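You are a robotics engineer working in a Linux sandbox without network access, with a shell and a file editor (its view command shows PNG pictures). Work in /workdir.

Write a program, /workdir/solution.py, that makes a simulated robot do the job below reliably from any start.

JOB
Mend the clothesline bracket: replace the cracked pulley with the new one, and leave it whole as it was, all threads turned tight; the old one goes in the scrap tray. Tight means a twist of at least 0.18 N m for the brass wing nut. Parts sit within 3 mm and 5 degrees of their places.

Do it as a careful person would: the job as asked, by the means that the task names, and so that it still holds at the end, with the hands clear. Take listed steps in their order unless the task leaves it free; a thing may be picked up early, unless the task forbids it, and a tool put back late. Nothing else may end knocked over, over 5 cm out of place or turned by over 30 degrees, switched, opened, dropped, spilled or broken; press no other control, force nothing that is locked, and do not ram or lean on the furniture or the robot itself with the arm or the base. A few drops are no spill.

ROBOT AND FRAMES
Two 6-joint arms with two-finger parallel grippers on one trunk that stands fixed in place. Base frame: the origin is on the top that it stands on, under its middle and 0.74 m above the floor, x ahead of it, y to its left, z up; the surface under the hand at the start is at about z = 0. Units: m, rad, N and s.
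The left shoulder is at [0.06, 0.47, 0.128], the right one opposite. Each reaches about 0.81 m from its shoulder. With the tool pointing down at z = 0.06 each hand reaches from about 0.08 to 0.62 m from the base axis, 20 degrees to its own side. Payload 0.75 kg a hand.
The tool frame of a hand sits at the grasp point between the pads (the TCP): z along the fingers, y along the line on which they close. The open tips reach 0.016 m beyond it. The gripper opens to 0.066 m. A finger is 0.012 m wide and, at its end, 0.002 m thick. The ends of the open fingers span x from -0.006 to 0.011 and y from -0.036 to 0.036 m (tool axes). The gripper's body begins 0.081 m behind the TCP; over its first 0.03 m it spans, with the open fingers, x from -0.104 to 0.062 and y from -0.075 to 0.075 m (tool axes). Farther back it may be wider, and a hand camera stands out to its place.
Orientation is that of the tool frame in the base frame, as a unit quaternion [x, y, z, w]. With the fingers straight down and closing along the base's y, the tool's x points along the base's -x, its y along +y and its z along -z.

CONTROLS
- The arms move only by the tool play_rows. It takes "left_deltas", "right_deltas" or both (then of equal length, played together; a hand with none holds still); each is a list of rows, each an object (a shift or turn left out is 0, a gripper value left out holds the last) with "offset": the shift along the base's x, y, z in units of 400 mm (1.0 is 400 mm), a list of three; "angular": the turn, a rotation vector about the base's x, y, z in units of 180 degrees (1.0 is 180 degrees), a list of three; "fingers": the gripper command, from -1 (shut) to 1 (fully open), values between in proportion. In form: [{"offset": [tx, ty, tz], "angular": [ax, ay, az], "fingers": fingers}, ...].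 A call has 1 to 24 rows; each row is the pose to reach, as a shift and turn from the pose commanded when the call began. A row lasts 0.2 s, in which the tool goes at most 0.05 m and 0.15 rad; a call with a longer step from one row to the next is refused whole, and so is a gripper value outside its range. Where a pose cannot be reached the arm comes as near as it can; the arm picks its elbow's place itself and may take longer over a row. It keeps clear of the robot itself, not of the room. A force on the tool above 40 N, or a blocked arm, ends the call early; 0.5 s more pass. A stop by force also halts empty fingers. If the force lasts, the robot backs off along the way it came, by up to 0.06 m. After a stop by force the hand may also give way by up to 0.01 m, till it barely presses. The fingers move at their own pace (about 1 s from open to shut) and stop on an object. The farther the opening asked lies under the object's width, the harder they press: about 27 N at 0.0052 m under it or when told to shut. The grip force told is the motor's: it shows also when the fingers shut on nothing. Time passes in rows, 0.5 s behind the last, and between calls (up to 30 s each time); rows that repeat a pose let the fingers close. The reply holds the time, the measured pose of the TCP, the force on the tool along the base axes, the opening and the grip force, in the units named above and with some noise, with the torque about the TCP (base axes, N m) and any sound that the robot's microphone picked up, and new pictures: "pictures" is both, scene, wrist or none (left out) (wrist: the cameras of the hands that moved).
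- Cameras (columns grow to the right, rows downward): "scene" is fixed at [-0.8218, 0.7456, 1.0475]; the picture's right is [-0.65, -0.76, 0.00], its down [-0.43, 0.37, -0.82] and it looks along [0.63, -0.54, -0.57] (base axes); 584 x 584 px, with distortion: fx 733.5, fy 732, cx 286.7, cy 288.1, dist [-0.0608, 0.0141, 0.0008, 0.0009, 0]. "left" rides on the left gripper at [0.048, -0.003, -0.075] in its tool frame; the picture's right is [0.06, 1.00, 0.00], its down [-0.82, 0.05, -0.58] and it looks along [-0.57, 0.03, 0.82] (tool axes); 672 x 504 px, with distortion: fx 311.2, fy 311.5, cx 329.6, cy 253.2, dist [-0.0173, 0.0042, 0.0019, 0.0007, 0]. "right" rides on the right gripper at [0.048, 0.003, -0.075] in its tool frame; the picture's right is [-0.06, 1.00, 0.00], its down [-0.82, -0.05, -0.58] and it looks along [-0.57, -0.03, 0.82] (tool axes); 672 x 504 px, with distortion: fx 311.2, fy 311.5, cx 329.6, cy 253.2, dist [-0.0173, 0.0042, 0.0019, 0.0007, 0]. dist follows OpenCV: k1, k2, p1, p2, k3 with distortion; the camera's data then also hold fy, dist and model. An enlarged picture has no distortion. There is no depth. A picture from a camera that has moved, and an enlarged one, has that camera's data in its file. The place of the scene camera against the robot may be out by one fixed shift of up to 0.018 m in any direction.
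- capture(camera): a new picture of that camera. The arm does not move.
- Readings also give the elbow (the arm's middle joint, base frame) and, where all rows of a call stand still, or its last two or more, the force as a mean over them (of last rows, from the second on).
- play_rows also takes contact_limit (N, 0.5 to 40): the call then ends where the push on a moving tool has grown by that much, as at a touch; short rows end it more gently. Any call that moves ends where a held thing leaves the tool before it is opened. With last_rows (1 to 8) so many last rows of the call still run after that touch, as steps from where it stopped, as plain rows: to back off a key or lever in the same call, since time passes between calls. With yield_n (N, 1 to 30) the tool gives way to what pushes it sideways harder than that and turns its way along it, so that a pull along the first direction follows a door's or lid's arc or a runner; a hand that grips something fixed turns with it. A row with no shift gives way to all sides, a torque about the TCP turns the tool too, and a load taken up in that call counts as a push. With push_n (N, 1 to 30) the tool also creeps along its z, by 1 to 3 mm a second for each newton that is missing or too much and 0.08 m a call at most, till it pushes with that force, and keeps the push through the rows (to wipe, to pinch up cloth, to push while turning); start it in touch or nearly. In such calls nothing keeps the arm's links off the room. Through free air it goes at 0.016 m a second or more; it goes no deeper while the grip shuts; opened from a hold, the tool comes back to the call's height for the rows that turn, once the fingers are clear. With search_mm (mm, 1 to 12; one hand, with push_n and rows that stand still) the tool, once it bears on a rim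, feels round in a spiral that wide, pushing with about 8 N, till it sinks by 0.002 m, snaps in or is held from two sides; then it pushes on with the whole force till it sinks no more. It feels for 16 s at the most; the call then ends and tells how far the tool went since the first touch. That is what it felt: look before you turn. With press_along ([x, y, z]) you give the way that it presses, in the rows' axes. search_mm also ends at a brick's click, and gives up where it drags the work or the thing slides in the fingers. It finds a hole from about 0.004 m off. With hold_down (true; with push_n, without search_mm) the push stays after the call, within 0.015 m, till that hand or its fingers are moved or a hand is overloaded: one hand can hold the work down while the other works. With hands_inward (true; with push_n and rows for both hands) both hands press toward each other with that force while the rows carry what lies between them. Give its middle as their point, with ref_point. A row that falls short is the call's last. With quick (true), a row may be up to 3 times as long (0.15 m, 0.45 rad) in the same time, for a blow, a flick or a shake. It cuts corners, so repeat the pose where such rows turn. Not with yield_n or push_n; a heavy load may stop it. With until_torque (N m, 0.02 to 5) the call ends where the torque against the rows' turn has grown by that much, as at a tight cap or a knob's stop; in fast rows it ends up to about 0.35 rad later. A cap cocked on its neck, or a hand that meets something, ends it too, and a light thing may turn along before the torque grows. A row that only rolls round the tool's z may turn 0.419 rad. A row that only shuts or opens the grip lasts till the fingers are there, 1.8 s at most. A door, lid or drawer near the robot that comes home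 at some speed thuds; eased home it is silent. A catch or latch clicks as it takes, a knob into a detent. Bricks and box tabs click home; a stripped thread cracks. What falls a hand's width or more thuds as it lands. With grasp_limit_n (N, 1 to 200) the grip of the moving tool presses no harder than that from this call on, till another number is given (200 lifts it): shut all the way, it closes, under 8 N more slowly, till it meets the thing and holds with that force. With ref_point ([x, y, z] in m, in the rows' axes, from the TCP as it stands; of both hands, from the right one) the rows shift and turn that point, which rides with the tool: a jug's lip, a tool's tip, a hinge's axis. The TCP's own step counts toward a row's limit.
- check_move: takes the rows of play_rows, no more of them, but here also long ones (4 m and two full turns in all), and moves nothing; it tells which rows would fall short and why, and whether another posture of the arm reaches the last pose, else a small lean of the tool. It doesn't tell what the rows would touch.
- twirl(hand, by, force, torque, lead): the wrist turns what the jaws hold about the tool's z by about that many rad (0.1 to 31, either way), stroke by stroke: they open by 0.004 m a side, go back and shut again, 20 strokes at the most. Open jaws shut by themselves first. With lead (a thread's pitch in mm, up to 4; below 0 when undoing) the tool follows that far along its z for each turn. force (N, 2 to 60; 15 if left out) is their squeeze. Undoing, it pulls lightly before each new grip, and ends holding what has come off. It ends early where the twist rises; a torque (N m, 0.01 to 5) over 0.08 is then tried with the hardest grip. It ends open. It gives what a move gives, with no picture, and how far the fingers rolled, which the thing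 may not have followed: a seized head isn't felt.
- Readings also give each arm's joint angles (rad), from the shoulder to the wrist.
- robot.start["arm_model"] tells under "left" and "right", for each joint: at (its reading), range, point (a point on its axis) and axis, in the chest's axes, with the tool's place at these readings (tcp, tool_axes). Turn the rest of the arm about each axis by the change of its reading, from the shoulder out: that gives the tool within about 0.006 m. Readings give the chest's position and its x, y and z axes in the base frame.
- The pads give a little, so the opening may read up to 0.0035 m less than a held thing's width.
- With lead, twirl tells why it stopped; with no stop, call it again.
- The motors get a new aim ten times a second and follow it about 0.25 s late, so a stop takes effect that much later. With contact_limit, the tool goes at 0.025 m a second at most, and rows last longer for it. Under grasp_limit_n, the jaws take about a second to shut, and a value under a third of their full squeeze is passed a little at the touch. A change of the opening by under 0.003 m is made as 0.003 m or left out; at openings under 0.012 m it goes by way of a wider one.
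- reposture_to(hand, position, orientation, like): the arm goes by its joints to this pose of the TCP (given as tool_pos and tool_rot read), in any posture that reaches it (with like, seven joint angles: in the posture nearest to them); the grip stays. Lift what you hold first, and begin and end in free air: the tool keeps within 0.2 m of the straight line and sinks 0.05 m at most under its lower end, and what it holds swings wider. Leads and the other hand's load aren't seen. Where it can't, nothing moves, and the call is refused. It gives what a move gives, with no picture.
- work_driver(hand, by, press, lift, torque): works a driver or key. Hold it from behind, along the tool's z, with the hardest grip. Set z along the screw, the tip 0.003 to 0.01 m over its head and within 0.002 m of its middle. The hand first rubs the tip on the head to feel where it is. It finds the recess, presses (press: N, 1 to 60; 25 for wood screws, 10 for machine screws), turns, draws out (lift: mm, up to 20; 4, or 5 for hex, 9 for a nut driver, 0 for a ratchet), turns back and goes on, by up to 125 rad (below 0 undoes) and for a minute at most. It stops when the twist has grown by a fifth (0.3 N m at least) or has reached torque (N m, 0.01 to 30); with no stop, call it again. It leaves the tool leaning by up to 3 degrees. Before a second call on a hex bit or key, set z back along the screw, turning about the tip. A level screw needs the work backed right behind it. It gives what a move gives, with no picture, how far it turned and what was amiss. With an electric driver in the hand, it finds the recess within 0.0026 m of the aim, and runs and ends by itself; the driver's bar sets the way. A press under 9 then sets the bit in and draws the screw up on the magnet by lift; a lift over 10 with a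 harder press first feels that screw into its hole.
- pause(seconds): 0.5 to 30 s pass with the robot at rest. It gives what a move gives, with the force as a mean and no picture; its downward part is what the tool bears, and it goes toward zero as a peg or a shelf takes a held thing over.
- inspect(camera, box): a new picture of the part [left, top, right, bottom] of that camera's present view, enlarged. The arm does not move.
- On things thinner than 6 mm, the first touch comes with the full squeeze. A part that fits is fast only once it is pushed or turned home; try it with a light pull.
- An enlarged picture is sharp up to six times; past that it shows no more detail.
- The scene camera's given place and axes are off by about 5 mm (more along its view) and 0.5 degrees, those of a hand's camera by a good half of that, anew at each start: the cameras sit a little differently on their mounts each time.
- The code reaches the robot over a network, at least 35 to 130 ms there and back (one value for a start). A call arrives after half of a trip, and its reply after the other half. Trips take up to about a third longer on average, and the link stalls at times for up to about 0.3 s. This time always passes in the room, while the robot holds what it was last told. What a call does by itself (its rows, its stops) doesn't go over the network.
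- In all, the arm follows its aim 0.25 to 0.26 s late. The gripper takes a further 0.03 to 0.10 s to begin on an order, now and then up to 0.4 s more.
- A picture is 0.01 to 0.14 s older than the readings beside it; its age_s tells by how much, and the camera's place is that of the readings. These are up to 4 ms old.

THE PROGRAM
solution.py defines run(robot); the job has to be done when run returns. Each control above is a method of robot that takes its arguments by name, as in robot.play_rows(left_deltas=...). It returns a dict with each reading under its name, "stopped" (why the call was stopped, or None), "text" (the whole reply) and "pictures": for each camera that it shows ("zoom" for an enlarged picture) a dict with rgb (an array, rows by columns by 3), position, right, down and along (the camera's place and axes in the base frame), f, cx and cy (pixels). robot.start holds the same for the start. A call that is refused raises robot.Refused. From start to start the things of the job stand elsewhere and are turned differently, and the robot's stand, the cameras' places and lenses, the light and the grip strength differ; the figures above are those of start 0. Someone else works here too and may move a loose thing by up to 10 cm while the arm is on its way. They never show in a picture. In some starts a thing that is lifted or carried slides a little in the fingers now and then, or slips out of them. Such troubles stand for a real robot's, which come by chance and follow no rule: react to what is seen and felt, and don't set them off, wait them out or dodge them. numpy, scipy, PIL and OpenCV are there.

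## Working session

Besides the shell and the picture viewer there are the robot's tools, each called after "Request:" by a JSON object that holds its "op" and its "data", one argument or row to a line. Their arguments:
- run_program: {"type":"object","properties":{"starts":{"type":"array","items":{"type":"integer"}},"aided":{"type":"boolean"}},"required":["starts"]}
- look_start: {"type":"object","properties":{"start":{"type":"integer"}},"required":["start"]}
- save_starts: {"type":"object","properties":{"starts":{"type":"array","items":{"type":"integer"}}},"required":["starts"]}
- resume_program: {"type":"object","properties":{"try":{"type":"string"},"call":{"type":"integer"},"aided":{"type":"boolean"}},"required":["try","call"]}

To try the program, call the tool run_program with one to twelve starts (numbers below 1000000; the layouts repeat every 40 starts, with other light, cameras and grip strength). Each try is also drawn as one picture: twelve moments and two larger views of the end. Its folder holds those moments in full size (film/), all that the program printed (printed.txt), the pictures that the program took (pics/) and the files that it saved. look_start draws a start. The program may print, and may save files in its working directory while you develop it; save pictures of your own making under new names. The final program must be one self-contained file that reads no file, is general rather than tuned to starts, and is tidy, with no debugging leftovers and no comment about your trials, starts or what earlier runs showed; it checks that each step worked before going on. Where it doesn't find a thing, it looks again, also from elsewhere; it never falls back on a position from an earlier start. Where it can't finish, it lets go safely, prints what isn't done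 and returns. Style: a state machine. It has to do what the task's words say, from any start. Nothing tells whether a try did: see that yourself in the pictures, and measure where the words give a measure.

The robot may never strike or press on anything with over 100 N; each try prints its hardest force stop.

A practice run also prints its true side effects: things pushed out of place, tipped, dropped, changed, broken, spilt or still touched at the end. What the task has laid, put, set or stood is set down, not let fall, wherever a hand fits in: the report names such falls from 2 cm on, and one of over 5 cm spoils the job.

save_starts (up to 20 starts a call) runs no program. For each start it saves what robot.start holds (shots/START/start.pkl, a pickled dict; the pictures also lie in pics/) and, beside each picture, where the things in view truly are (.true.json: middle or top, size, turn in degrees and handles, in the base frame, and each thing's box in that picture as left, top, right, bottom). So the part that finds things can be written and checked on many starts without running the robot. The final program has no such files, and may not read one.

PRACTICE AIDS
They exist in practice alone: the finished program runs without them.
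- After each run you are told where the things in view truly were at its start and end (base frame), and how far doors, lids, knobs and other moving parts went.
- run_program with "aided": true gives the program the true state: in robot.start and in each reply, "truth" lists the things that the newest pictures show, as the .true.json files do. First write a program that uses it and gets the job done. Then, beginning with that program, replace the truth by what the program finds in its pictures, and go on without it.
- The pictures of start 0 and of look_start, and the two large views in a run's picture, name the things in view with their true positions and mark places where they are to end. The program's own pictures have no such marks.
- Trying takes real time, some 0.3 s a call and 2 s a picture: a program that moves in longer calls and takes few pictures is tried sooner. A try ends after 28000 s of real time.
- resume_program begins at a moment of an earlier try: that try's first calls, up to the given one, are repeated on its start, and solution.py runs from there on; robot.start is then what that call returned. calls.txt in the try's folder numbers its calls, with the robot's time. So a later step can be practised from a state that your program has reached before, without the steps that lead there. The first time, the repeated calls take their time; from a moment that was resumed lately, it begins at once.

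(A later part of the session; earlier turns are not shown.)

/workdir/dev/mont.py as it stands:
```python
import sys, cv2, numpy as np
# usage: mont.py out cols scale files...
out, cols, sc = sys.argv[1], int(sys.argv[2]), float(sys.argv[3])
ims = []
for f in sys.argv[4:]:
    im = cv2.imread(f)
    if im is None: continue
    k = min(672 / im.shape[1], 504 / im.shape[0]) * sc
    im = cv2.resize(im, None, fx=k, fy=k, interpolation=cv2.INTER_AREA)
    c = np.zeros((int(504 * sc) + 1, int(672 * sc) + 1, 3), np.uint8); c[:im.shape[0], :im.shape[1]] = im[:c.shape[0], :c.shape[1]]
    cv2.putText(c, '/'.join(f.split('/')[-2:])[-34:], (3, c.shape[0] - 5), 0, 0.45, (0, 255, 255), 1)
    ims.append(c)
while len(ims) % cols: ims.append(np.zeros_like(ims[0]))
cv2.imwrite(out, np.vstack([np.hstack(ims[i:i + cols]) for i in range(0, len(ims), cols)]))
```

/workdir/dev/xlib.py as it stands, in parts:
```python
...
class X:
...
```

Request:
{"op": "run_program", "data": {
  "starts": [0,3,30,6],
  "aided": true
}}

```text
start 0: the program ran to its end; ended at 160 s after 158 calls; force stops 0; side effects: none; picture: runs/004_start0/film.png
truly, at the start (base frame, m): pulley middle [0.195, -0.015, 0.068], turned -90.0 degrees; pulley middle [0.234, -0.332, 0.009], turned -114.0 degrees; pulley middle [0.195, -0.195, 0.068], turned -90.0 degrees; keeper bar middle [0.195, -0.105, 0.083], turned -90.0 degrees; brass wing nut middle [0.195, -0.015, 0.099], turned -90.0 degrees; brass wing nut middle [0.195, -0.195, 0.099], turned -90.0 degrees; cracked pulley middle [0.195, -0.105, 0.068], turned -90.0 degrees; scrap tray top [0.23, 0.195, 0.004], turned -86.0 degrees; leaflet middle [0.492, -0.034, 0.133], turned -73.0 degrees; scrap tray middle [0.23, 0.195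, 0.014], turned -86.0 degrees
truly, at the end (base frame, m): pulley middle [0.195, -0.015, 0.068], turned -90.0 degrees; pulley middle [0.234, -0.332, 0.009], turned -114.0 degrees; pulley middle [0.195, -0.195, 0.068], turned -90.0 degrees; keeper bar middle [0.195, -0.105, 0.083], turned -90.0 degrees; brass wing nut middle [0.195, -0.015, 0.099], turned -90.0 degrees; brass wing nut middle [0.195, -0.195, 0.099], turned -90.0 degrees; cracked pulley middle [0.195, -0.105, 0.068], turned -90.0 degrees; scrap tray top [0.23, 0.195, 0.004], turned -86.0 degrees; scrap tray middle [0.23, 0.195, 0.014], turned -86.0 degrees
] T=[0.11, -0.01, -0.11] w=0.066 g=0.0 stop=None
goto0 [ 0.195 -0.195  0.16 ] t=106.9 p=[ 0.2016 -0.1931  0.1673] r=[ -1.56  -0.48 -59.59] F=[1.2, 0.3, 2.4] T=[-0.03, -0.03, 0.09] w=0.066 g=0.0 stop=None
goto0 [ 0.195 -0.105  0.24 ] t=109.5 p=[ 0.1935 -0.1093  0.2321] r=[-1.03  0.46 -0.8 ] F=[-2.2, -7.2, -3.2] T=[0.09, 0.02, -0.05] w=0.066 g=0.1 stop=None
goto0 [ 0.195 -0.105  0.14 ] t=111.2 p=[ 0.1961 -0.1019  0.1464] r=[ 0.8  -0.11 -0.11] F=[0.1, 1.2, 2.0] T=[-0.09, -0.01, -0.1] w=0.066 g=0.0 stop=None
goto0 [ 0.205 -0.105  0.15 ] t=113.4 p=[ 0.1993 -0.107   0.145 ] r=[-0.24  0.94 45.64] F=[-2.4, -4.8, -1.0] T=[-0.07, 0.03, -0.09] w=0.066 g=0.1 stop=None
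goto0 [ 0.195 -0.105  0.14 ] t=115.6 p=[ 0.2    -0.1034  0.144 ] r=[ 0.76  0.25 89.59] F=[0.5, -1.1, 1.5] T=[-0.1, 0.0, -0.09] w=0.066 g=0.0 stop=None
goto0 [ 0.225 -0.105  0.2  ] t=117.2 p=[ 0.2216 -0.1051  0.195 ] r=[ 0.13  0.76 90.16] F=[-3.5, -5.5, -2.9] T=[0.1, 0.01, -0.11] w=0.066 g=0.2 stop=None
goto0 [ 0.195 -0.105  0.16 ] t=121.9 p=[ 0.1997 -0.1037  0.1664] r=[ -1.8   -1.08 -59.48] F=[1.3, 1.5, 3.6] T=[-0.09, 0.01, 0.08] w=0.066 g=0.1 stop=None
goto0 [ 0.195 -0.015  0.24 ] t=124.5 p=[ 0.1944 -0.0161  0.2322] r=[-1.15  0.57 -0.8 ] F=[-2.4, -10.5, -5.0] T=[0.07, -0.08, -0.07] w=0.066 g=0.1 stop=None
goto0 [ 0.195 -0.015  0.14 ] t=126.2 p=[ 0.1943 -0.015   0.1355] r=[-0.57  0.57  0.  ] F=[1.3, 8.4, 1.4] T=[-0.04, 0.01, -0.07] w=0.066 g=0.0 stop=None
goto0 [ 0.205 -0.015  0.15 ] t=128.4 p=[ 0.1997 -0.015   0.1499] r=[ 0.47  1.65 45.43] F=[-2.6, -6.3, -2.7] T=[0.08, 0.02, -0.09] w=0.066 g=0.1 stop=None
goto0 [ 0.195 -0.015  0.14 ] t=130.6 p=[ 0.201  -0.0142  0.1395] r=[ 1.4   0.64 89.59] F=[3.8, 8.7, 1.2] T=[-0.06, 0.04, -0.08] w=0.066 g=0.0 stop=None
goto0 [ 0.225 -0.015  0.2  ] t=132.1 p=[ 0.2202 -0.0159  0.205 ] r=[ 0.38  0.13 90.49] F=[-3.6, -9.0, -3.6] T=[0.09, 0.0, -0.06] w=0.066 g=0.1 stop=None
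goto0 [ 0.195 -0.015  0.16 ] t=137.0 p=[ 0.2004 -0.0145  0.1634] r=[ -2.28  -0.96 -59.84] F=[1.4, 4.2, 3.5] T=[-0.05, 0.04, 0.08] w=0.066 g=0.0 stop=None
goto0 [ 0.195 -0.195  0.15 ] t=139.6 p=[ 0.191  -0.1921  0.1496] r=[-0.34  1.03 -0.11] F=[1.6, 5.6, 0.2] T=[-0.01, -0.04, -0.06] w=0.066 g=0.0 stop=None
goto0 [ 0.195 -0.195  0.25 ] t=157.9 p=[ 0.1968 -0.1964  0.2413] r=[-1.26  1.15 -0.34] F=[-0.3, -1.3, -3.7] T=[0.1, -0.01, 0.06] w=0.066 g=0.0 stop=None
goto0 [ 0.25 -0.4   0.28] t=160.3 p=[ 0.2503 -0.3966  0.2866] r=[ 1.15  0.46 -0.11] F=[0.8, 2.2, -1.3] T=[0.01, -0.08, -0.05] w=0.066 g=0.0 stop=None

start 3: the program ran to its end; ended at 156 s after 158 calls; force stops 0; side effects: none; picture: runs/004_start3/film.png
truly, at the start (base frame, m): pulley middle [0.155, -0.035, 0.068], turned 90.0 degrees; pulley middle [0.235, 0.372, 0.009], turned 14.0 degrees; pulley middle [0.155, 0.145, 0.068], turned 90.0 degrees; keeper bar middle [0.155, 0.055, 0.083], turned 90.0 degrees; brass wing nut middle [0.155, -0.035, 0.099], turned 90.0 degrees; brass wing nut middle [0.155, 0.145, 0.099], turned 90.0 degrees; cracked pulley middle [0.155, 0.055, 0.068], turned 90.0 degrees; scrap tray top [0.12, -0.245, 0.004], turned 94.0 degrees; scrap tray middle [0.12, -0.245, 0.014], turned 94.0 degrees
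truly, at the end (base frame, m): pulley middle [0.155, -0.035, 0.068], turned 90.0 degrees; pulley middle [0.235, 0.372, 0.009], turned 14.0 degrees; pulley middle [0.155, 0.145, 0.068], turned 90.0 degrees; keeper bar middle [0.155, 0.055, 0.083], turned 90.0 degrees; brass wing nut middle [0.155, -0.035, 0.099], turned 90.0 degrees; brass wing nut middle [0.155, 0.145, 0.099], turned 90.0 degrees; cracked pulley middle [0.155, 0.055, 0.068], turned 90.0 degrees; scrap tray top [0.12, -0.245, 0.004], turned 94.0 degrees; scrap tray middle [0.12, -0.245, 0.014], turned 94.0 degrees
0.0, -2.9] T=[-0.07, 0.02, -0.04] w=0.066 g=0.0 stop=None
goto0 [0.25 0.4  0.28] t=94.9 p=[0.2502 0.3993 0.2849] r=[-1.38  0.34  0.34] F=[0.8, -0.6, -3.6] T=[0.0, -0.07, 0.08] w=0.066 g=0.0 stop=None
goto0 [ 0.155 -0.105  0.24 ] t=105.4 p=[ 0.1564 -0.1043  0.2343] r=[-1.15 -0.34  0.46] F=[-0.1, -6.5, -2.8] T=[0.11, 0.02, 0.06] w=0.066 g=0.1 stop=None
goto0 [ 0.155 -0.105  0.14 ] t=107.2 p=[ 0.1538 -0.104   0.1464] r=[ 1.03 -0.34 -0.11] F=[0.5, 1.5, 2.5] T=[-0.06, -0.03, 0.08] w=0.066 g=0.0 stop=None
goto0 [ 0.165 -0.105  0.15 ] t=109.3 p=[ 0.1633 -0.1087  0.1442] r=[-0.47  0.82 44.67] F=[-1.9, -5.6, -1.8] T=[0.03, -0.02, -0.08] w=0.066 g=0.1 stop=None
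goto0 [ 0.155 -0.105  0.14 ] t=111.4 p=[ 0.1593 -0.1032  0.1432] r=[ 0.89  0.25 89.84] F=[-0.9, 0.0, 1.2] T=[-0.06, 0.01, -0.05] w=0.066 g=0.0 stop=None
goto0 [ 0.185 -0.105  0.2  ] t=113.0 p=[ 0.1813 -0.1053  0.1919] r=[-0.25  1.27 90.4 ] F=[-1.5, -3.3, -3.3] T=[0.07, 0.0, -0.04] w=0.066 g=0.1 stop=None
goto0 [ 0.155 -0.105  0.16 ] t=117.7 p=[ 0.1591 -0.103   0.1697] r=[ -2.04  -1.2  -59.58] F=[1.3, -0.1, 2.5] T=[-0.06, -0.02, 0.08] w=0.066 g=0.2 stop=None
goto0 [ 0.155 -0.035  0.24 ] t=120.2 p=[ 0.154  -0.0366  0.2338] r=[-1.03  0.34 -1.15] F=[-2.3, -8.1, -3.6] T=[0.05, -0.07, -0.08] w=0.066 g=0.0 stop=None
goto0 [ 0.155 -0.035  0.14 ] t=121.9 p=[ 0.1549 -0.034   0.1452] r=[0.46 0.   0.46] F=[-0.7, 0.8, 2.3] T=[-0.1, -0.04, -0.04] w=0.066 g=0.0 stop=None
goto0 [ 0.165 -0.035  0.15 ] t=124.1 p=[ 0.1616 -0.0367  0.145 ] r=[-0.35  1.06 45.28] F=[-1.7, -3.4, -0.7] T=[-0.08, -0.03, -0.01] w=0.066 g=0.1 stop=None
goto0 [ 0.155 -0.035  0.14 ] t=126.2 p=[ 0.1596 -0.032   0.1437] r=[ 1.02  0.25 89.35] F=[0.6, 1.2, 2.9] T=[-0.01, 0.07, -0.08] w=0.066 g=0.2 stop=None
goto0 [ 0.185 -0.035  0.2  ] t=127.7 p=[ 0.1818 -0.0376  0.1951] r=[-0.25  1.15 90.48] F=[-2.2, -7.8, -3.0] T=[0.06, 0.0, -0.09] w=0.066 g=0.0 stop=None
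goto0 [ 0.155 -0.035  0.16 ] t=132.4 p=[ 0.1584 -0.0329  0.1662] r=[ -1.68  -1.32 -59.74] F=[0.2, -0.1, 2.2] T=[-0.02, -0.05, 0.08] w=0.066 g=0.0 stop=None
goto0 [ 0.155 -0.035  0.15 ] t=135.0 p=[ 0.1537 -0.0359  0.14  ] r=[-1.49  0.69 -0.69] F=[1.4, 8.3, 0.9] T=[-0.07, -0.05, -0.04] w=0.066 g=0.0 stop=None
goto0 [ 0.155 -0.035  0.25 ] t=152.6 p=[ 0.1586 -0.0341  0.2513] r=[-0.11  0.34  0.23] F=[-1.2, -8.2, -3.9] T=[0.08, 0.02, 0.07] w=0.066 g=0.0 stop=None
goto0 [ 0.25 -0.4   0.28] t=156.0 p=[ 0.2501 -0.3977  0.2865] r=[ 1.03  0.23 -0.11] F=[2.2, 2.7, 1.8] T=[-0.02, -0.07, -0.06] w=0.066 g=0.1 stop=None

start 30: the program ran to its end; ended at 152 s after 158 calls; force stops 0; side effects: none; picture: runs/004_start30/film.png
truly, at the start (base frame, m): pulley middle [0.295, 0.085, 0.068], turned -90.0 degrees; pulley middle [0.265, -0.268, 0.009], turned 25.0 degrees; pulley middle [0.295, -0.095, 0.068], turned -90.0 degrees; keeper bar middle [0.295, -0.005, 0.083], turned -90.0 degrees; brass wing nut middle [0.295, 0.085, 0.099], turned -90.0 degrees; brass wing nut middle [0.295, -0.095, 0.099], turned -90.0 degrees; cracked pulley middle [0.295, -0.005, 0.068], turned -90.0 degrees; scrap tray middle [0.324, 0.043, 0.014], turned 128.0 degrees; leaflet middle [0.544, -0.02, 0.133], turned -94.0 degrees
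truly, at the end (base frame, m): pulley middle [0.295, 0.085, 0.068], turned -90.0 degrees; pulley middle [0.265, -0.268, 0.009], turned 25.0 degrees; pulley middle [0.295, -0.095, 0.068], turned -90.0 degrees; keeper bar middle [0.295, -0.005, 0.083], turned -90.0 degrees; brass wing nut middle [0.295, 0.085, 0.099], turned -90.0 degrees; brass wing nut middle [0.295, -0.095, 0.099], turned -90.0 degrees; cracked pulley middle [0.295, -0.005, 0.068], turned -90.0 degrees
, -3.1] T=[0.08, 0.0, -0.1] w=0.066 g=0.0 stop=None
goto0 [ 0.295 -0.165  0.16 ] t=100.3 p=[ 0.3008 -0.1636  0.1622] r=[ -2.52  -0.24 -60.25] F=[2.2, 1.7, 1.1] T=[0.03, -0.06, 0.05] w=0.066 g=0.0 stop=None
goto0 [ 0.295 -0.095  0.24 ] t=102.8 p=[ 0.295  -0.0973  0.2382] r=[-0.23  0.92 -0.57] F=[-4.6, -7.2, -4.4] T=[0.03, -0.02, -0.09] w=0.066 g=0.0 stop=None
goto0 [ 0.295 -0.095  0.14 ] t=104.5 p=[ 0.2944 -0.0944  0.1434] r=[ 0.46 -0.11  0.23] F=[2.3, 2.5, 1.9] T=[-0.05, 0.12, 0.04] w=0.066 g=0.0 stop=None
goto0 [ 0.305 -0.095  0.15 ] t=106.6 p=[ 0.3004 -0.0953  0.1464] r=[-0.12  0.94 45.54] F=[-4.1, -7.1, -1.6] T=[0.03, -0.06, -0.05] w=0.066 g=0.0 stop=None
goto0 [ 0.295 -0.095  0.14 ] t=108.7 p=[ 0.2999 -0.0941  0.1393] r=[ 1.02  0.63 89.11] F=[1.7, 4.3, 0.5] T=[-0.05, 0.09, -0.06] w=0.066 g=0.0 stop=None
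goto0 [ 0.325 -0.095  0.2  ] t=110.2 p=[ 0.3217 -0.0962  0.2002] r=[ 0.64  0.13 90.4 ] F=[-6.3, -7.0, -3.2] T=[0.11, -0.04, -0.06] w=0.066 g=0.2 stop=None
goto0 [ 0.295 -0.095  0.16 ] t=114.9 p=[ 0.3006 -0.0928  0.1589] r=[ -2.88  -0.24 -59.48] F=[3.3, 6.3, 1.0] T=[-0.07, 0.0, 0.06] w=0.066 g=0.1 stop=None
goto0 [ 0.295 -0.005  0.24 ] t=117.2 p=[ 0.295  -0.0091  0.2382] r=[-0.23  1.26 -2.86] F=[-2.8, -5.2, -1.3] T=[-0.03, -0.03, -0.12] w=0.066 g=0.1 stop=None
goto0 [ 0.295 -0.005  0.14 ] t=118.9 p=[ 0.2921 -0.0059  0.1309] r=[-0.57  0.34  0.34] F=[4.3, 8.3, 0.4] T=[0.11, 0.01, -0.09] w=0.066 g=0.1 stop=None
goto0 [ 0.305 -0.005  0.15 ] t=121.0 p=[ 0.3026 -0.0056  0.1581] r=[ 1.18  1.06 45.18] F=[-5.0, -11.4, -3.3] T=[0.01, -0.08, -0.08] w=0.066 g=0.0 stop=None
goto0 [ 0.295 -0.005  0.14 ] t=123.1 p=[ 0.2991 -0.0036  0.137 ] r=[ 0.89  1.02 89.59] F=[0.4, 1.6, 0.2] T=[0.1, -0.03, -0.07] w=0.066 g=0.2 stop=None
goto0 [ 0.325 -0.005  0.2  ] t=124.6 p=[ 0.3211 -0.0045  0.2033] r=[ 0.26 -0.26 90.81] F=[-7.8, -11.6, -4.4] T=[0.1, 0.0, -0.07] w=0.066 g=0.1 stop=None
goto0 [ 0.295 -0.005  0.16 ] t=129.3 p=[ 0.299  -0.005   0.1532] r=[ -3.48  -0.72 -60.04] F=[5.5, 10.7, 2.4] T=[-0.09, -0.01, 0.03] w=0.066 g=0.2 stop=None
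goto0 [ 0.295 -0.095  0.15 ] t=131.8 p=[ 0.2919 -0.0928  0.1534] r=[ 0.    1.83 -0.11] F=[4.7, 8.5, 0.7] T=[-0.1, 0.01, -0.08] w=0.066 g=0.1 stop=None
goto0 [ 0.295 -0.095  0.25 ] t=148.8 p=[ 0.3001 -0.0947  0.2525] r=[0.34 0.   0.11] F=[-4.6, -7.4, -4.6] T=[0.1, -0.01, 0.09] w=0.066 g=0.1 stop=None
goto0 [ 0.25 -0.4   0.28] t=151.8 p=[ 0.2506 -0.3951  0.2849] r=[ 0.92 -0.23 -0.11] F=[3.4, 2.5, 3.2] T=[0.04, -0.06, -0.08] w=0.066 g=0.0 stop=None

start 6: the program ran to its end; ended at 163 s after 158 calls; force stops 0; side effects: none; picture: runs/004_start6/film.png
truly, at the start (base frame, m): pulley middle [0.195, -0.015, 0.068], turned -90.0 degrees; pulley middle [0.128, -0.328, 0.009], turned 130.0 degrees; pulley middle [0.195, -0.195, 0.068], turned -90.0 degrees; keeper bar middle [0.195, -0.105, 0.083], turned -90.0 degrees; brass wing nut middle [0.195, -0.015, 0.099], turned -90.0 degrees; brass wing nut middle [0.195, -0.195, 0.099], turned -90.0 degrees; cracked pulley middle [0.195, -0.105, 0.068], turned -90.0 degrees; scrap tray top [0.23, 0.195, 0.004], turned -86.0 degrees; scrap tray middle [0.23, 0.195, 0.014], turned -86.0 degrees; leaflet middle [0.563, -0.062, 0.133], turned -97.0 degrees
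truly, at the end (base frame, m): pulley middle [0.195, -0.015, 0.068], turned -90.0 degrees; pulley middle [0.128, -0.328, 0.009], turned 130.0 degrees; pulley middle [0.195, -0.195, 0.068], turned -90.0 degrees; keeper bar middle [0.195, -0.105, 0.083], turned -90.0 degrees; brass wing nut middle [0.195, -0.015, 0.099], turned -90.0 degrees; brass wing nut middle [0.195, -0.195, 0.099], turned -90.0 degrees; cracked pulley middle [0.195, -0.105, 0.068], turned -90.0 degrees; scrap tray top [0.23, 0.195, 0.004], turned -86.0 degrees; scrap tray middle [0.23, 0.195, 0.014], turned -86.0 degrees
-2.9] T=[0.09, 0.0, -0.04] w=0.066 g=0.1 stop=None
goto0 [ 0.195 -0.195  0.16 ] t=108.0 p=[ 0.1997 -0.1936  0.1683] r=[ -2.16  -0.96 -59.74] F=[0.6, 1.5, 1.5] T=[-0.08, 0.04, 0.07] w=0.066 g=0.0 stop=None
goto0 [ 0.195 -0.105  0.24 ] t=110.6 p=[ 0.1945 -0.1071  0.2355] r=[-0.8   0.69 -0.57] F=[-0.9, -6.8, -3.0] T=[0.13, 0.04, -0.09] w=0.066 g=0.1 stop=None
goto0 [ 0.195 -0.105  0.14 ] t=112.4 p=[ 0.196  -0.1034  0.1436] r=[ 0.46 -0.23  0.34] F=[0.3, 0.4, 2.6] T=[-0.04, 0.05, 0.01] w=0.066 g=0.3 stop=None
goto0 [ 0.205 -0.105  0.15 ] t=114.5 p=[ 0.2009 -0.1073  0.1462] r=[-0.24  1.18 45.03] F=[-3.5, -4.7, -2.0] T=[0.07, -0.09, -0.02] w=0.066 g=0.2 stop=None
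goto0 [ 0.195 -0.105  0.14 ] t=116.8 p=[ 0.1979 -0.1035  0.1415] r=[ 0.76  0.25 89.35] F=[1.7, 2.5, 2.0] T=[-0.03, 0.11, -0.05] w=0.066 g=0.1 stop=None
goto0 [ 0.225 -0.105  0.2  ] t=118.4 p=[ 0.2208 -0.1057  0.1967] r=[ 0.    0.89 90.48] F=[-3.0, -4.6, -2.0] T=[0.11, 0.03, -0.05] w=0.066 g=0.1 stop=None
goto0 [ 0.195 -0.105  0.16 ] t=123.2 p=[ 0.1989 -0.1037  0.1659] r=[ -2.04  -1.08 -59.58] F=[0.3, 0.8, 3.2] T=[-0.07, -0.05, 0.08] w=0.066 g=0.0 stop=None
goto0 [ 0.195 -0.015  0.24 ] t=125.8 p=[ 0.196  -0.0162  0.2346] r=[-0.69  0.8  -0.8 ] F=[-2.9, -8.9, -4.0] T=[0.06, -0.07, -0.05] w=0.066 g=0.0 stop=None
goto0 [ 0.195 -0.015  0.14 ] t=127.6 p=[ 0.1954 -0.0136  0.1353] r=[-0.57  0.34  0.23] F=[2.3, 8.5, 1.3] T=[-0.06, 0.03, -0.03] w=0.066 g=0.1 stop=None
goto0 [ 0.205 -0.015  0.15 ] t=129.8 p=[ 0.2002 -0.0159  0.144 ] r=[-0.12  1.65 45.54] F=[-0.7, -1.5, -2.9] T=[0.01, -0.05, -0.09] w=0.066 g=0.0 stop=None
goto0 [ 0.195 -0.015  0.14 ] t=132.1 p=[ 0.1985 -0.0132  0.1435] r=[ 1.65  1.14 89.67] F=[1.5, 5.7, -0.1] T=[0.04, -0.1, -0.06] w=0.066 g=0.0 stop=None
goto0 [ 0.225 -0.015  0.2  ] t=133.7 p=[ 0.2217 -0.017   0.2074] r=[ 0.64 -0.64 90.4 ] F=[-3.8, -6.7, -2.7] T=[0.09, 0.03, -0.06] w=0.066 g=0.1 stop=None
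goto0 [ 0.195 -0.015  0.16 ] t=138.5 p=[ 0.1996 -0.0141  0.1621] r=[ -1.92  -0.96 -60.15] F=[1.4, 3.2, 1.4] T=[-0.03, 0.04, 0.06] w=0.066 g=0.0 stop=None
goto0 [ 0.195 -0.195  0.15 ] t=141.2 p=[ 0.1932 -0.1935  0.1514] r=[-0.57  1.03  0.  ] F=[1.6, 4.5, 1.6] T=[0.0, -0.04, -0.03] w=0.066 g=0.0 stop=None
goto0 [ 0.195 -0.195  0.25 ] t=160.0 p=[ 0.1977 -0.1932  0.2448] r=[-0.8   0.46 -0.23] F=[0.6, -0.7, -3.4] T=[0.08, 0.0, 0.04] w=0.066 g=0.0 stop=None
goto0 [ 0.25 -0.4   0.28] t=162.5 p=[ 0.2495 -0.3993  0.2855] r=[ 1.26 -0.23  0.23] F=[1.2, 1.5, -0.8] T=[-0.02, -0.1, -0.05] w=0.066 g=0.1 stop=None
```

```bash
cd /workdir; R=runs/004_start; python3 dev/mont.py pics/v.png 2 1 ${R}0/fz_right_66.png ${R}0/fz_right_14.png ${R}3/fz_left_66.png ${R}6/f_left_40.png
```

```text
(no output)
```

View /workdir/pics/v.png

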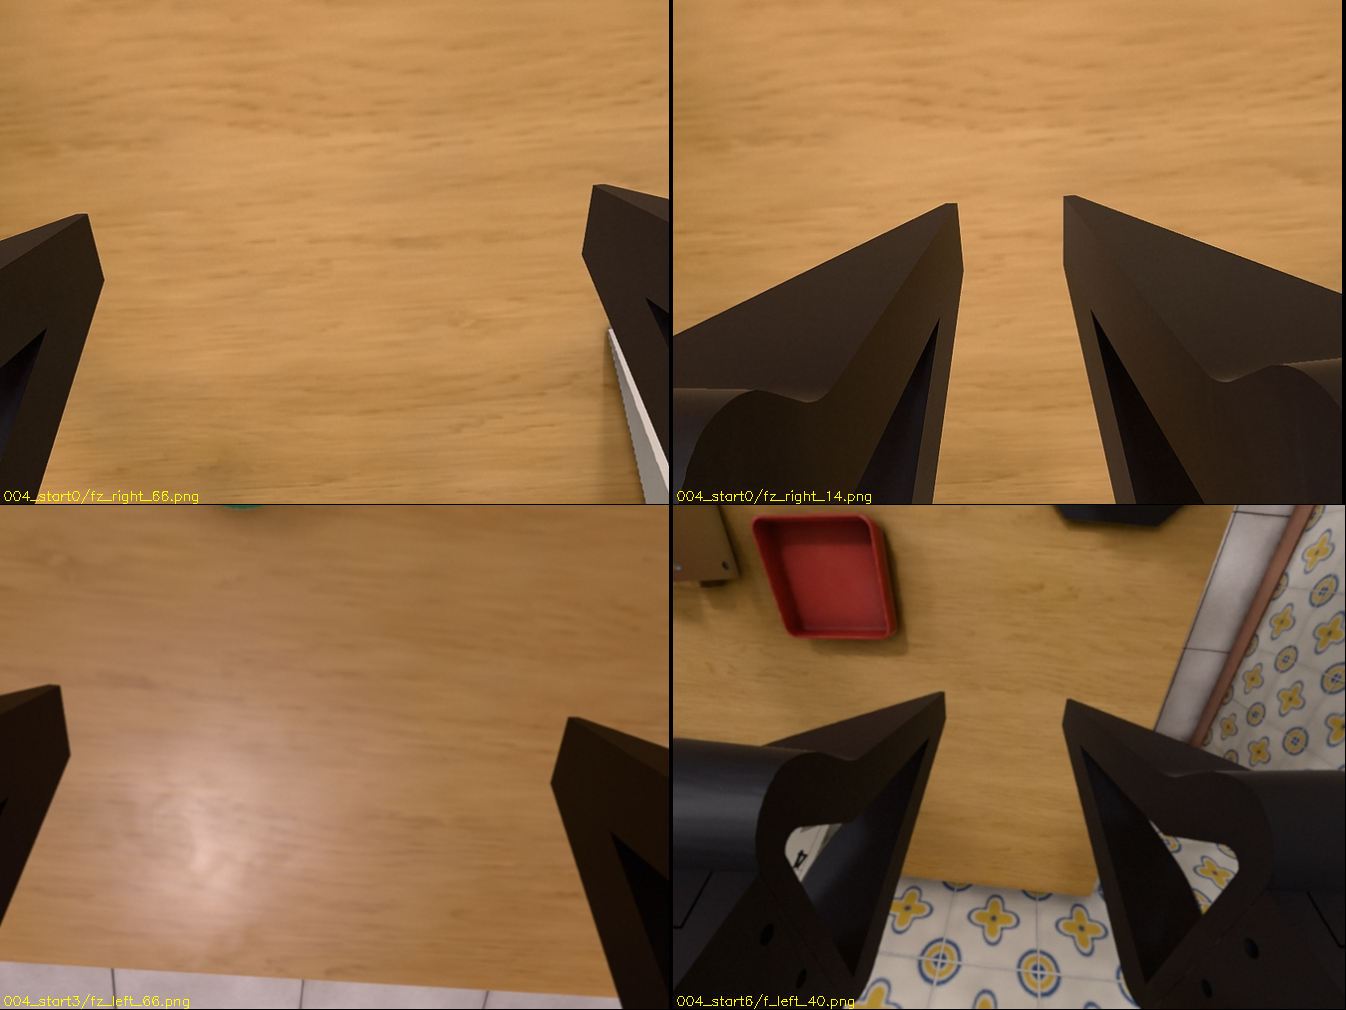

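```bash
cd /workdir/dev && cat > vis0.py <<'EOF'
import numpy as np, cv2, pickle, glob
from scipy.spatial.transform import Rotation as Rot
from scipy.optimize import least_squares
from scipy.ndimage import map_coordinates
np.set_printoptions(precision=4, suppress=True, linewidth=200)
def rv(v): return cv2.Rodrigues(np.asarray(v, float))[0]
def lg(R): return Rot.from_matrix(R).as_rotvec()
def T(R, t):
    M = np.eye(4); M[:3, :3] = R; M[:3, 3] = t; return M
def inv(M): return T(M[:3, :3].T, -M[:3, :3].T @ M[:3, 3])
def ap(M, P): return np.asarray(P) @ M[:3, :3].T + M[:3, 3]
def ortho(R):
    u, _, v = np.linalg.svd(R); return u @ v
class View:
    def __init__(s, pic, rgb=None):
        s.rgb = pic['rgb'] if rgb is None else rgb
        s.f = np.array([pic['f'], pic.get('fy', pic['f'])]); s.c = np.array([pic['cx'], pic['cy']])
        s.dist = np.array(pic.get('dist', np.zeros(5)), float)
        s.pose = T(ortho(np.array([pic['right'], pic['down'], pic['along']], float).T), pic['position'])
    def px(s, P):
        z = np.maximum(P[..., 2:3], 1e-3); q = P[..., :2] / z
        x, y = q[..., 0], q[..., 1]; r2 = np.minimum(x * x + y * y, 4); k1, k2, p1, p2, k3 = s.dist
        k = 1 + k1 * r2 + k2 * r2 ** 2 + k3 * r2 ** 3
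        return np.stack([x * k + 2 * p1 * x * y + p2 * (r2 + 2 * x * x), y * k + p1 * (r2 + 2 * y * y) + 2 * p2 * x * y], -1) * s.f + s.c
def load(path):
    d = pickle.load(open(path + '.pkl', 'rb'))
    v = View(d['pic'], cv2.imread(path + '.png')[..., ::-1].copy()); v.last = d['last']
    return v
def toolpose(l, h): return T(Rot.from_quat(l[h + '_tool_rot']).as_matrix(), l[h + '_tool_pos'])
def find_edges(field, p, n, rng, step=0.5):
    "strongest rise of field along n"
    d = np.arange(-rng - step, rng + step * 1.5, step)
    q = p[:, None] + n[:, None] * d[None, :, None]
    v = cv2.remap(field, q[..., 0].astype(np.float32), q[..., 1].astype(np.float32), cv2.INTER_LINEAR, borderMode=cv2.BORDER_REPLICATE)
    g = (v[:, 2:] - v[:, :-2]) / (2 * step); d = d[1:-1]
    i = np.clip(g.argmax(1), 1, len(d) - 2); k = np.arange(len(p))
    a, b, c = g[k, i - 1], g[k, i], g[k, i + 1]
    return d[i] + step * np.clip((a - c) / (2 * (a - 2 * b + c) - 1e-9), -1, 1), b
EOF
cat > fing.py <<'EOF'
from vis0 import *
def finger_pts(g, w):
    a, b, t, sx, ux, uy = g
    P = []; Q = []; sg = []
    for s in (-1, 1):
        for (p, q, n, o) in (((a, 0, .016), (-b, 0, .016), 10, 1), ((-b, 0, .016), (-b - sx * .045, 0, -.029), 24, 1), ((a + ux * .02, t + uy * .02, -.004), (a, t, .016), 20, 1)):
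            p = np.array(p) + [0, w / 2, 0]; q = np.array(q) + [0, w / 2, 0]
            p[1] *= s; q[1] *= s
            k = np.linspace(0.15, 0.85, n)[:, None] if n == 10 else np.linspace(0.06, 0.94, n)[:, None]
            P.append(p + (q - p) * k); Q.append(np.tile((q - p) / np.linalg.norm(q - p), (n, 1)) * s)
    return np.vstack(P), np.vstack(Q)
def proj(v, M, g, w):
    P, Q = finger_pts(g, w); Mi = inv(M)
    p = v.px(ap(Mi, P)); t = v.px(ap(Mi, P + 1e-4 * Q)) - p; t /= np.linalg.norm(t, axis=1)[:, None]
    return p, np.stack([-t[:, 1], t[:, 0]], 1)
def mount(M0, x): return T(rv(x[3:]) @ M0[:3, :3], M0[:3, 3] + x[:3])
sets = []
for st in (0, 3, 30, 6):
    for h in ('left', 'right'):
        vs = [load(f'../runs/004_start{st}/{n}') for n in (f'f_{h}_66', f'f_{h}_40', f'f_{h}_14', f'fz_{h}_66', f'fz_{h}_14')]
        for v in vs:
            v.w = v.last[h + '_width']; v.field = cv2.GaussianBlur(np.minimum(v.rgb.max(2).astype(np.float32), 255), (0, 0), 0.8)
        M0 = inv(toolpose(vs[0].last, h)) @ vs[0].pose
        sets.append((st, h, vs, M0))
g = np.array([0.005, 0.005, 0.0015, 0.0, 0.3, 0.4]); X = np.zeros((len(sets), 6))
for k, (st, h, vs, M0) in enumerate(sets):
    best = -1e9
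    for dx in np.arange(-.008, .0081, .001):
        for dy in np.arange(-.008, .0081, .001):
            sc = 0
            for v in vs[:3]:
                p, n = proj(v, mount(M0, np.r_[dx, dy, 0, 0, 0, 0]), g, v.w)
                f = lambda q: map_coordinates(v.field, q[:, ::-1].T, order=1)
                sc += np.clip(f(p + 3 * n) - f(p - 3 * n), -60, 60).sum()
            if sc > best: best = sc; X[k, :2] = dx, dy
for rng in (14, 10, 6, 3, 2, 2):
    obs = []
    for k, (st, h, vs, M0) in enumerate(sets):
        for v in vs:
            p, n = proj(v, mount(M0, X[k]), g, v.w); z = v.f[0] / 311
            d, s = find_edges(v.field, p, n, rng * z)
            ok = (s > 6) & (p > 5).all(1) & (p[:, 0] < 660) & (p[:, 1] < 495)
            obs.append((k, v, p + d[:, None] * n, n, ok, z))
    def res(x):
        g = x[:6]; X = x[6:].reshape(-1, 6); r = []
        for k, v, q, n, ok, z in obs:
            p, _ = proj(v, mount(sets[k][3], X[k]), g, v.w)
            r.append((((p - q) * n).sum(1) / z)[ok] / 0.3)
        r.append((X / [.003, .003, .003, .02, .02, .02]).ravel())
        return np.concatenate(r)
    o = least_squares(res, np.r_[g, X.ravel()], loss='soft_l1', x_scale=np.r_[.001, .001, .001, .05, .05, .05, np.tile([.001] * 3 + [.01] * 3, len(sets))], max_nfev=10)
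    g = o.x[:6]; X = o.x[6:].reshape(-1, 6); print(rng, g * [1e3, 1e3, 1e3, 1, 1, 1], np.median(abs(o.fun)) * 0.3)
for (st, h, vs, M0), x in zip(sets, X): print(st, h, (M0[:3, 3] * 1e3).round(1), (x[:3] * 1e3).round(2), np.degrees(x[3:]).round(2), (mount(M0, x)[:3, 3] * 1e3).round(1))
pickle.dump({(st, h): mount(M0, x) for (st, h, vs, M0), x in zip(sets, X)}, open('mounts.pkl', 'wb'))
ims = []
for k, v, q, n, ok, z in (obs[0], obs[3], obs[4], obs[7]):
    im = v.rgb[:504, :672, ::-1].copy(); p, _ = proj(v, mount(sets[k][3], X[k]), g, v.w)
    for a, b in zip(p, n): cv2.line(im, tuple(a.round().astype(int)), tuple((a + 3 * b).round().astype(int)), (0, 255, 0))
    cv2.imwrite(f'../pics/t{len(ims)}.png', im); ims.append(0)
EOF
time python3 fing.py; cd ..; python3 dev/mont.py pics/v.png 2 0.8 pics/t[0-3].png
```

```text
14 [5.5166 5.4295 2.058  0.101  0.2204 0.3936] 0.7638034982239071
10 [4.4592 5.5145 1.7539 0.1466 0.2208 0.409 ] 0.2504976140848817
6 [6.9259 2.992  1.5753 0.1509 0.2157 0.4211] 0.2064888166774195
3 [6.8297 3.0595 1.6025 0.153  0.2179 0.4181] 0.18115256636412044
2 [6.8045 3.0537 1.6144 0.1552 0.2188 0.4167] 0.16958355753443374
2 [6.8357 3.0254 1.6096 0.1558 0.2183 0.4167] 0.16504203132984646
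0 left [ 48.4  -2.8 -75.3] [-0.66  1.3  -0.27] [ 0.2  -0.16  0.03] [ 47.7  -1.5 -75.5]
0 right [ 48.3   3.3 -74.2] [ 0.19 -2.61 -2.95] [-0.03 -0.64  0.08] [ 48.5   0.7 -77.1]
3 left [ 46.8  -2.  -75.8] [ 0.84  0.31 -0.84] [ 0.03 -0.62 -0.31] [ 47.6  -1.7 -76.6]
3 right [ 46.5   2.3 -74. ] [ 1.7   1.24 -5.58] [-0.67 -0.34 -0.47] [ 48.2   3.5 -79.6]
30 left [ 47.9  -2.  -75.4] [-0.38 -0.58  1.26] [ 0.56 -0.58  0.06] [ 47.5  -2.6 -74.1]
30 right [ 46.4   3.  -74.5] [-0.8   0.85 -1.21] [-0.07 -0.69  0.3 ] [ 45.6   3.9 -75.7]
6 left [ 48.2  -3.  -75.4] [ 0.2  -0.03 -3.42] [ 0.28 -0.29  0.06] [ 48.5  -3.  -78.8]
6 right [ 48.2   3.9 -73.9] [-0.92 -3.55 -2.04] [ 0.21 -0.68 -0.3 ] [ 47.2   0.3 -75.9]
real	0m42.925s
user	0m45.940s
sys	0m0.448s
```

View /workdir/pics/v.png

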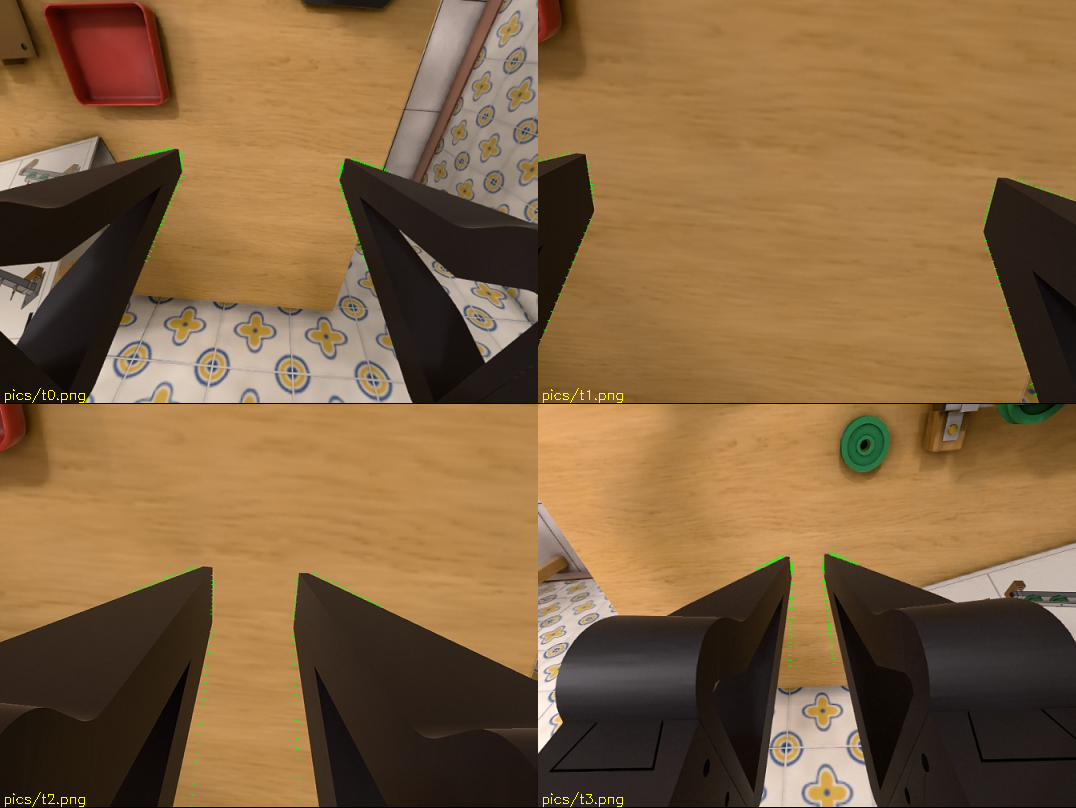

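```bash
cd /workdir/dev && python3 - <<'EOF'
s=open('fing.py').read()
s=s.replace("a, b, t, sx, ux, uy = g","a, b, t, sx, ux, uy, sy, w0 = g; w = w + w0")
s=s.replace("(-b - sx * .045, 0, -.029)","(-b - sx * .045, sy * .045, -.029)")
s=s.replace("g = np.array([0.005, 0.005, 0.0015, 0.0, 0.3, 0.4])","g = np.array([0.006, 0.004, 0.0016, 0.0, 0.22, 0.42, 0.045, 0])")
s=s.replace("g = x[:6]; X = x[6:]","g = x[:8]; X = x[8:]").replace("g = o.x[:6]; X = o.x[6:]","g = o.x[:8]; X = o.x[8:]")
s=s.replace(".05, .05, .05, np.tile",".05, .05, .05, .05, .001, np.tile").replace("[1e3, 1e3, 1e3, 1, 1, 1]","[1e3, 1e3, 1e3, 1, 1, 1, 1, 1e3]")
s=s.replace("[.003, .003, .003, .02, .02, .02]","[.002, .002, .002, .005, .005, .005]")
open('fing.py','w').write(s)
EOF
time python3 fing.py
```

```text
14 [ 5.3708  4.9972  1.9405  0.279   0.2099  0.4327  0.0949 -0.0963] 0.20976296867097002
10 [ 6.27    3.6959  1.8302  0.3577  0.2038  0.432   0.1016 -0.1173] 0.13751937234771064
6 [ 7.5988  2.3515  1.8328  0.361   0.2032  0.4348  0.1017 -0.1173] 0.1407535673378088
3 [ 7.5926  2.3603  1.8429  0.3609  0.2032  0.4346  0.1017 -0.1175] 0.1355632235287006
2 [ 7.5988  2.355   1.8399  0.361   0.2032  0.4343  0.1017 -0.1181] 0.13788354250969323
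2 [ 7.6073  2.3447  1.8327  0.3612  0.2029  0.4353  0.1017 -0.1175] 0.13660223449368827
0 left [ 48.4  -2.8 -75.3] [-0.58  0.69 -0.34] [-0.1   0.25 -0.09] [ 47.8  -2.1 -75.6]
0 right [ 48.3   3.3 -74.2] [ 0.34 -2.2  -3.1 ] [ 0.16 -0.26  0.17] [ 48.6   1.1 -77.3]
3 left [ 46.8  -2.  -75.8] [ 0.83 -0.52 -0.95] [-0.37 -0.16 -0.49] [ 47.6  -2.5 -76.7]
3 right [ 46.5   2.3 -74. ] [ 1.88  2.83 -5.62] [ 0.06 -0.01 -0.13] [ 48.4   5.1 -79.6]
30 left [ 47.9  -2.  -75.4] [-0.4  -1.49  1.17] [ 0.1  -0.1  -0.12] [ 47.5  -3.5 -74.2]
30 right [ 46.4   3.  -74.5] [-0.91  2.09 -1.31] [ 0.54 -0.16  0.55] [ 45.5   5.1 -75.8]
6 left [ 48.2  -3.  -75.4] [ 0.22 -1.28 -3.49] [-0.3   0.13 -0.2 ] [ 48.5  -4.2 -78.9]
6 right [ 48.2   3.9 -73.9] [-1.03 -3.2  -2.26] [ 0.38 -0.12 -0.23] [ 47.1   0.7 -76.1]
real	0m37.098s
user	0m39.952s
sys	0m0.200s
```

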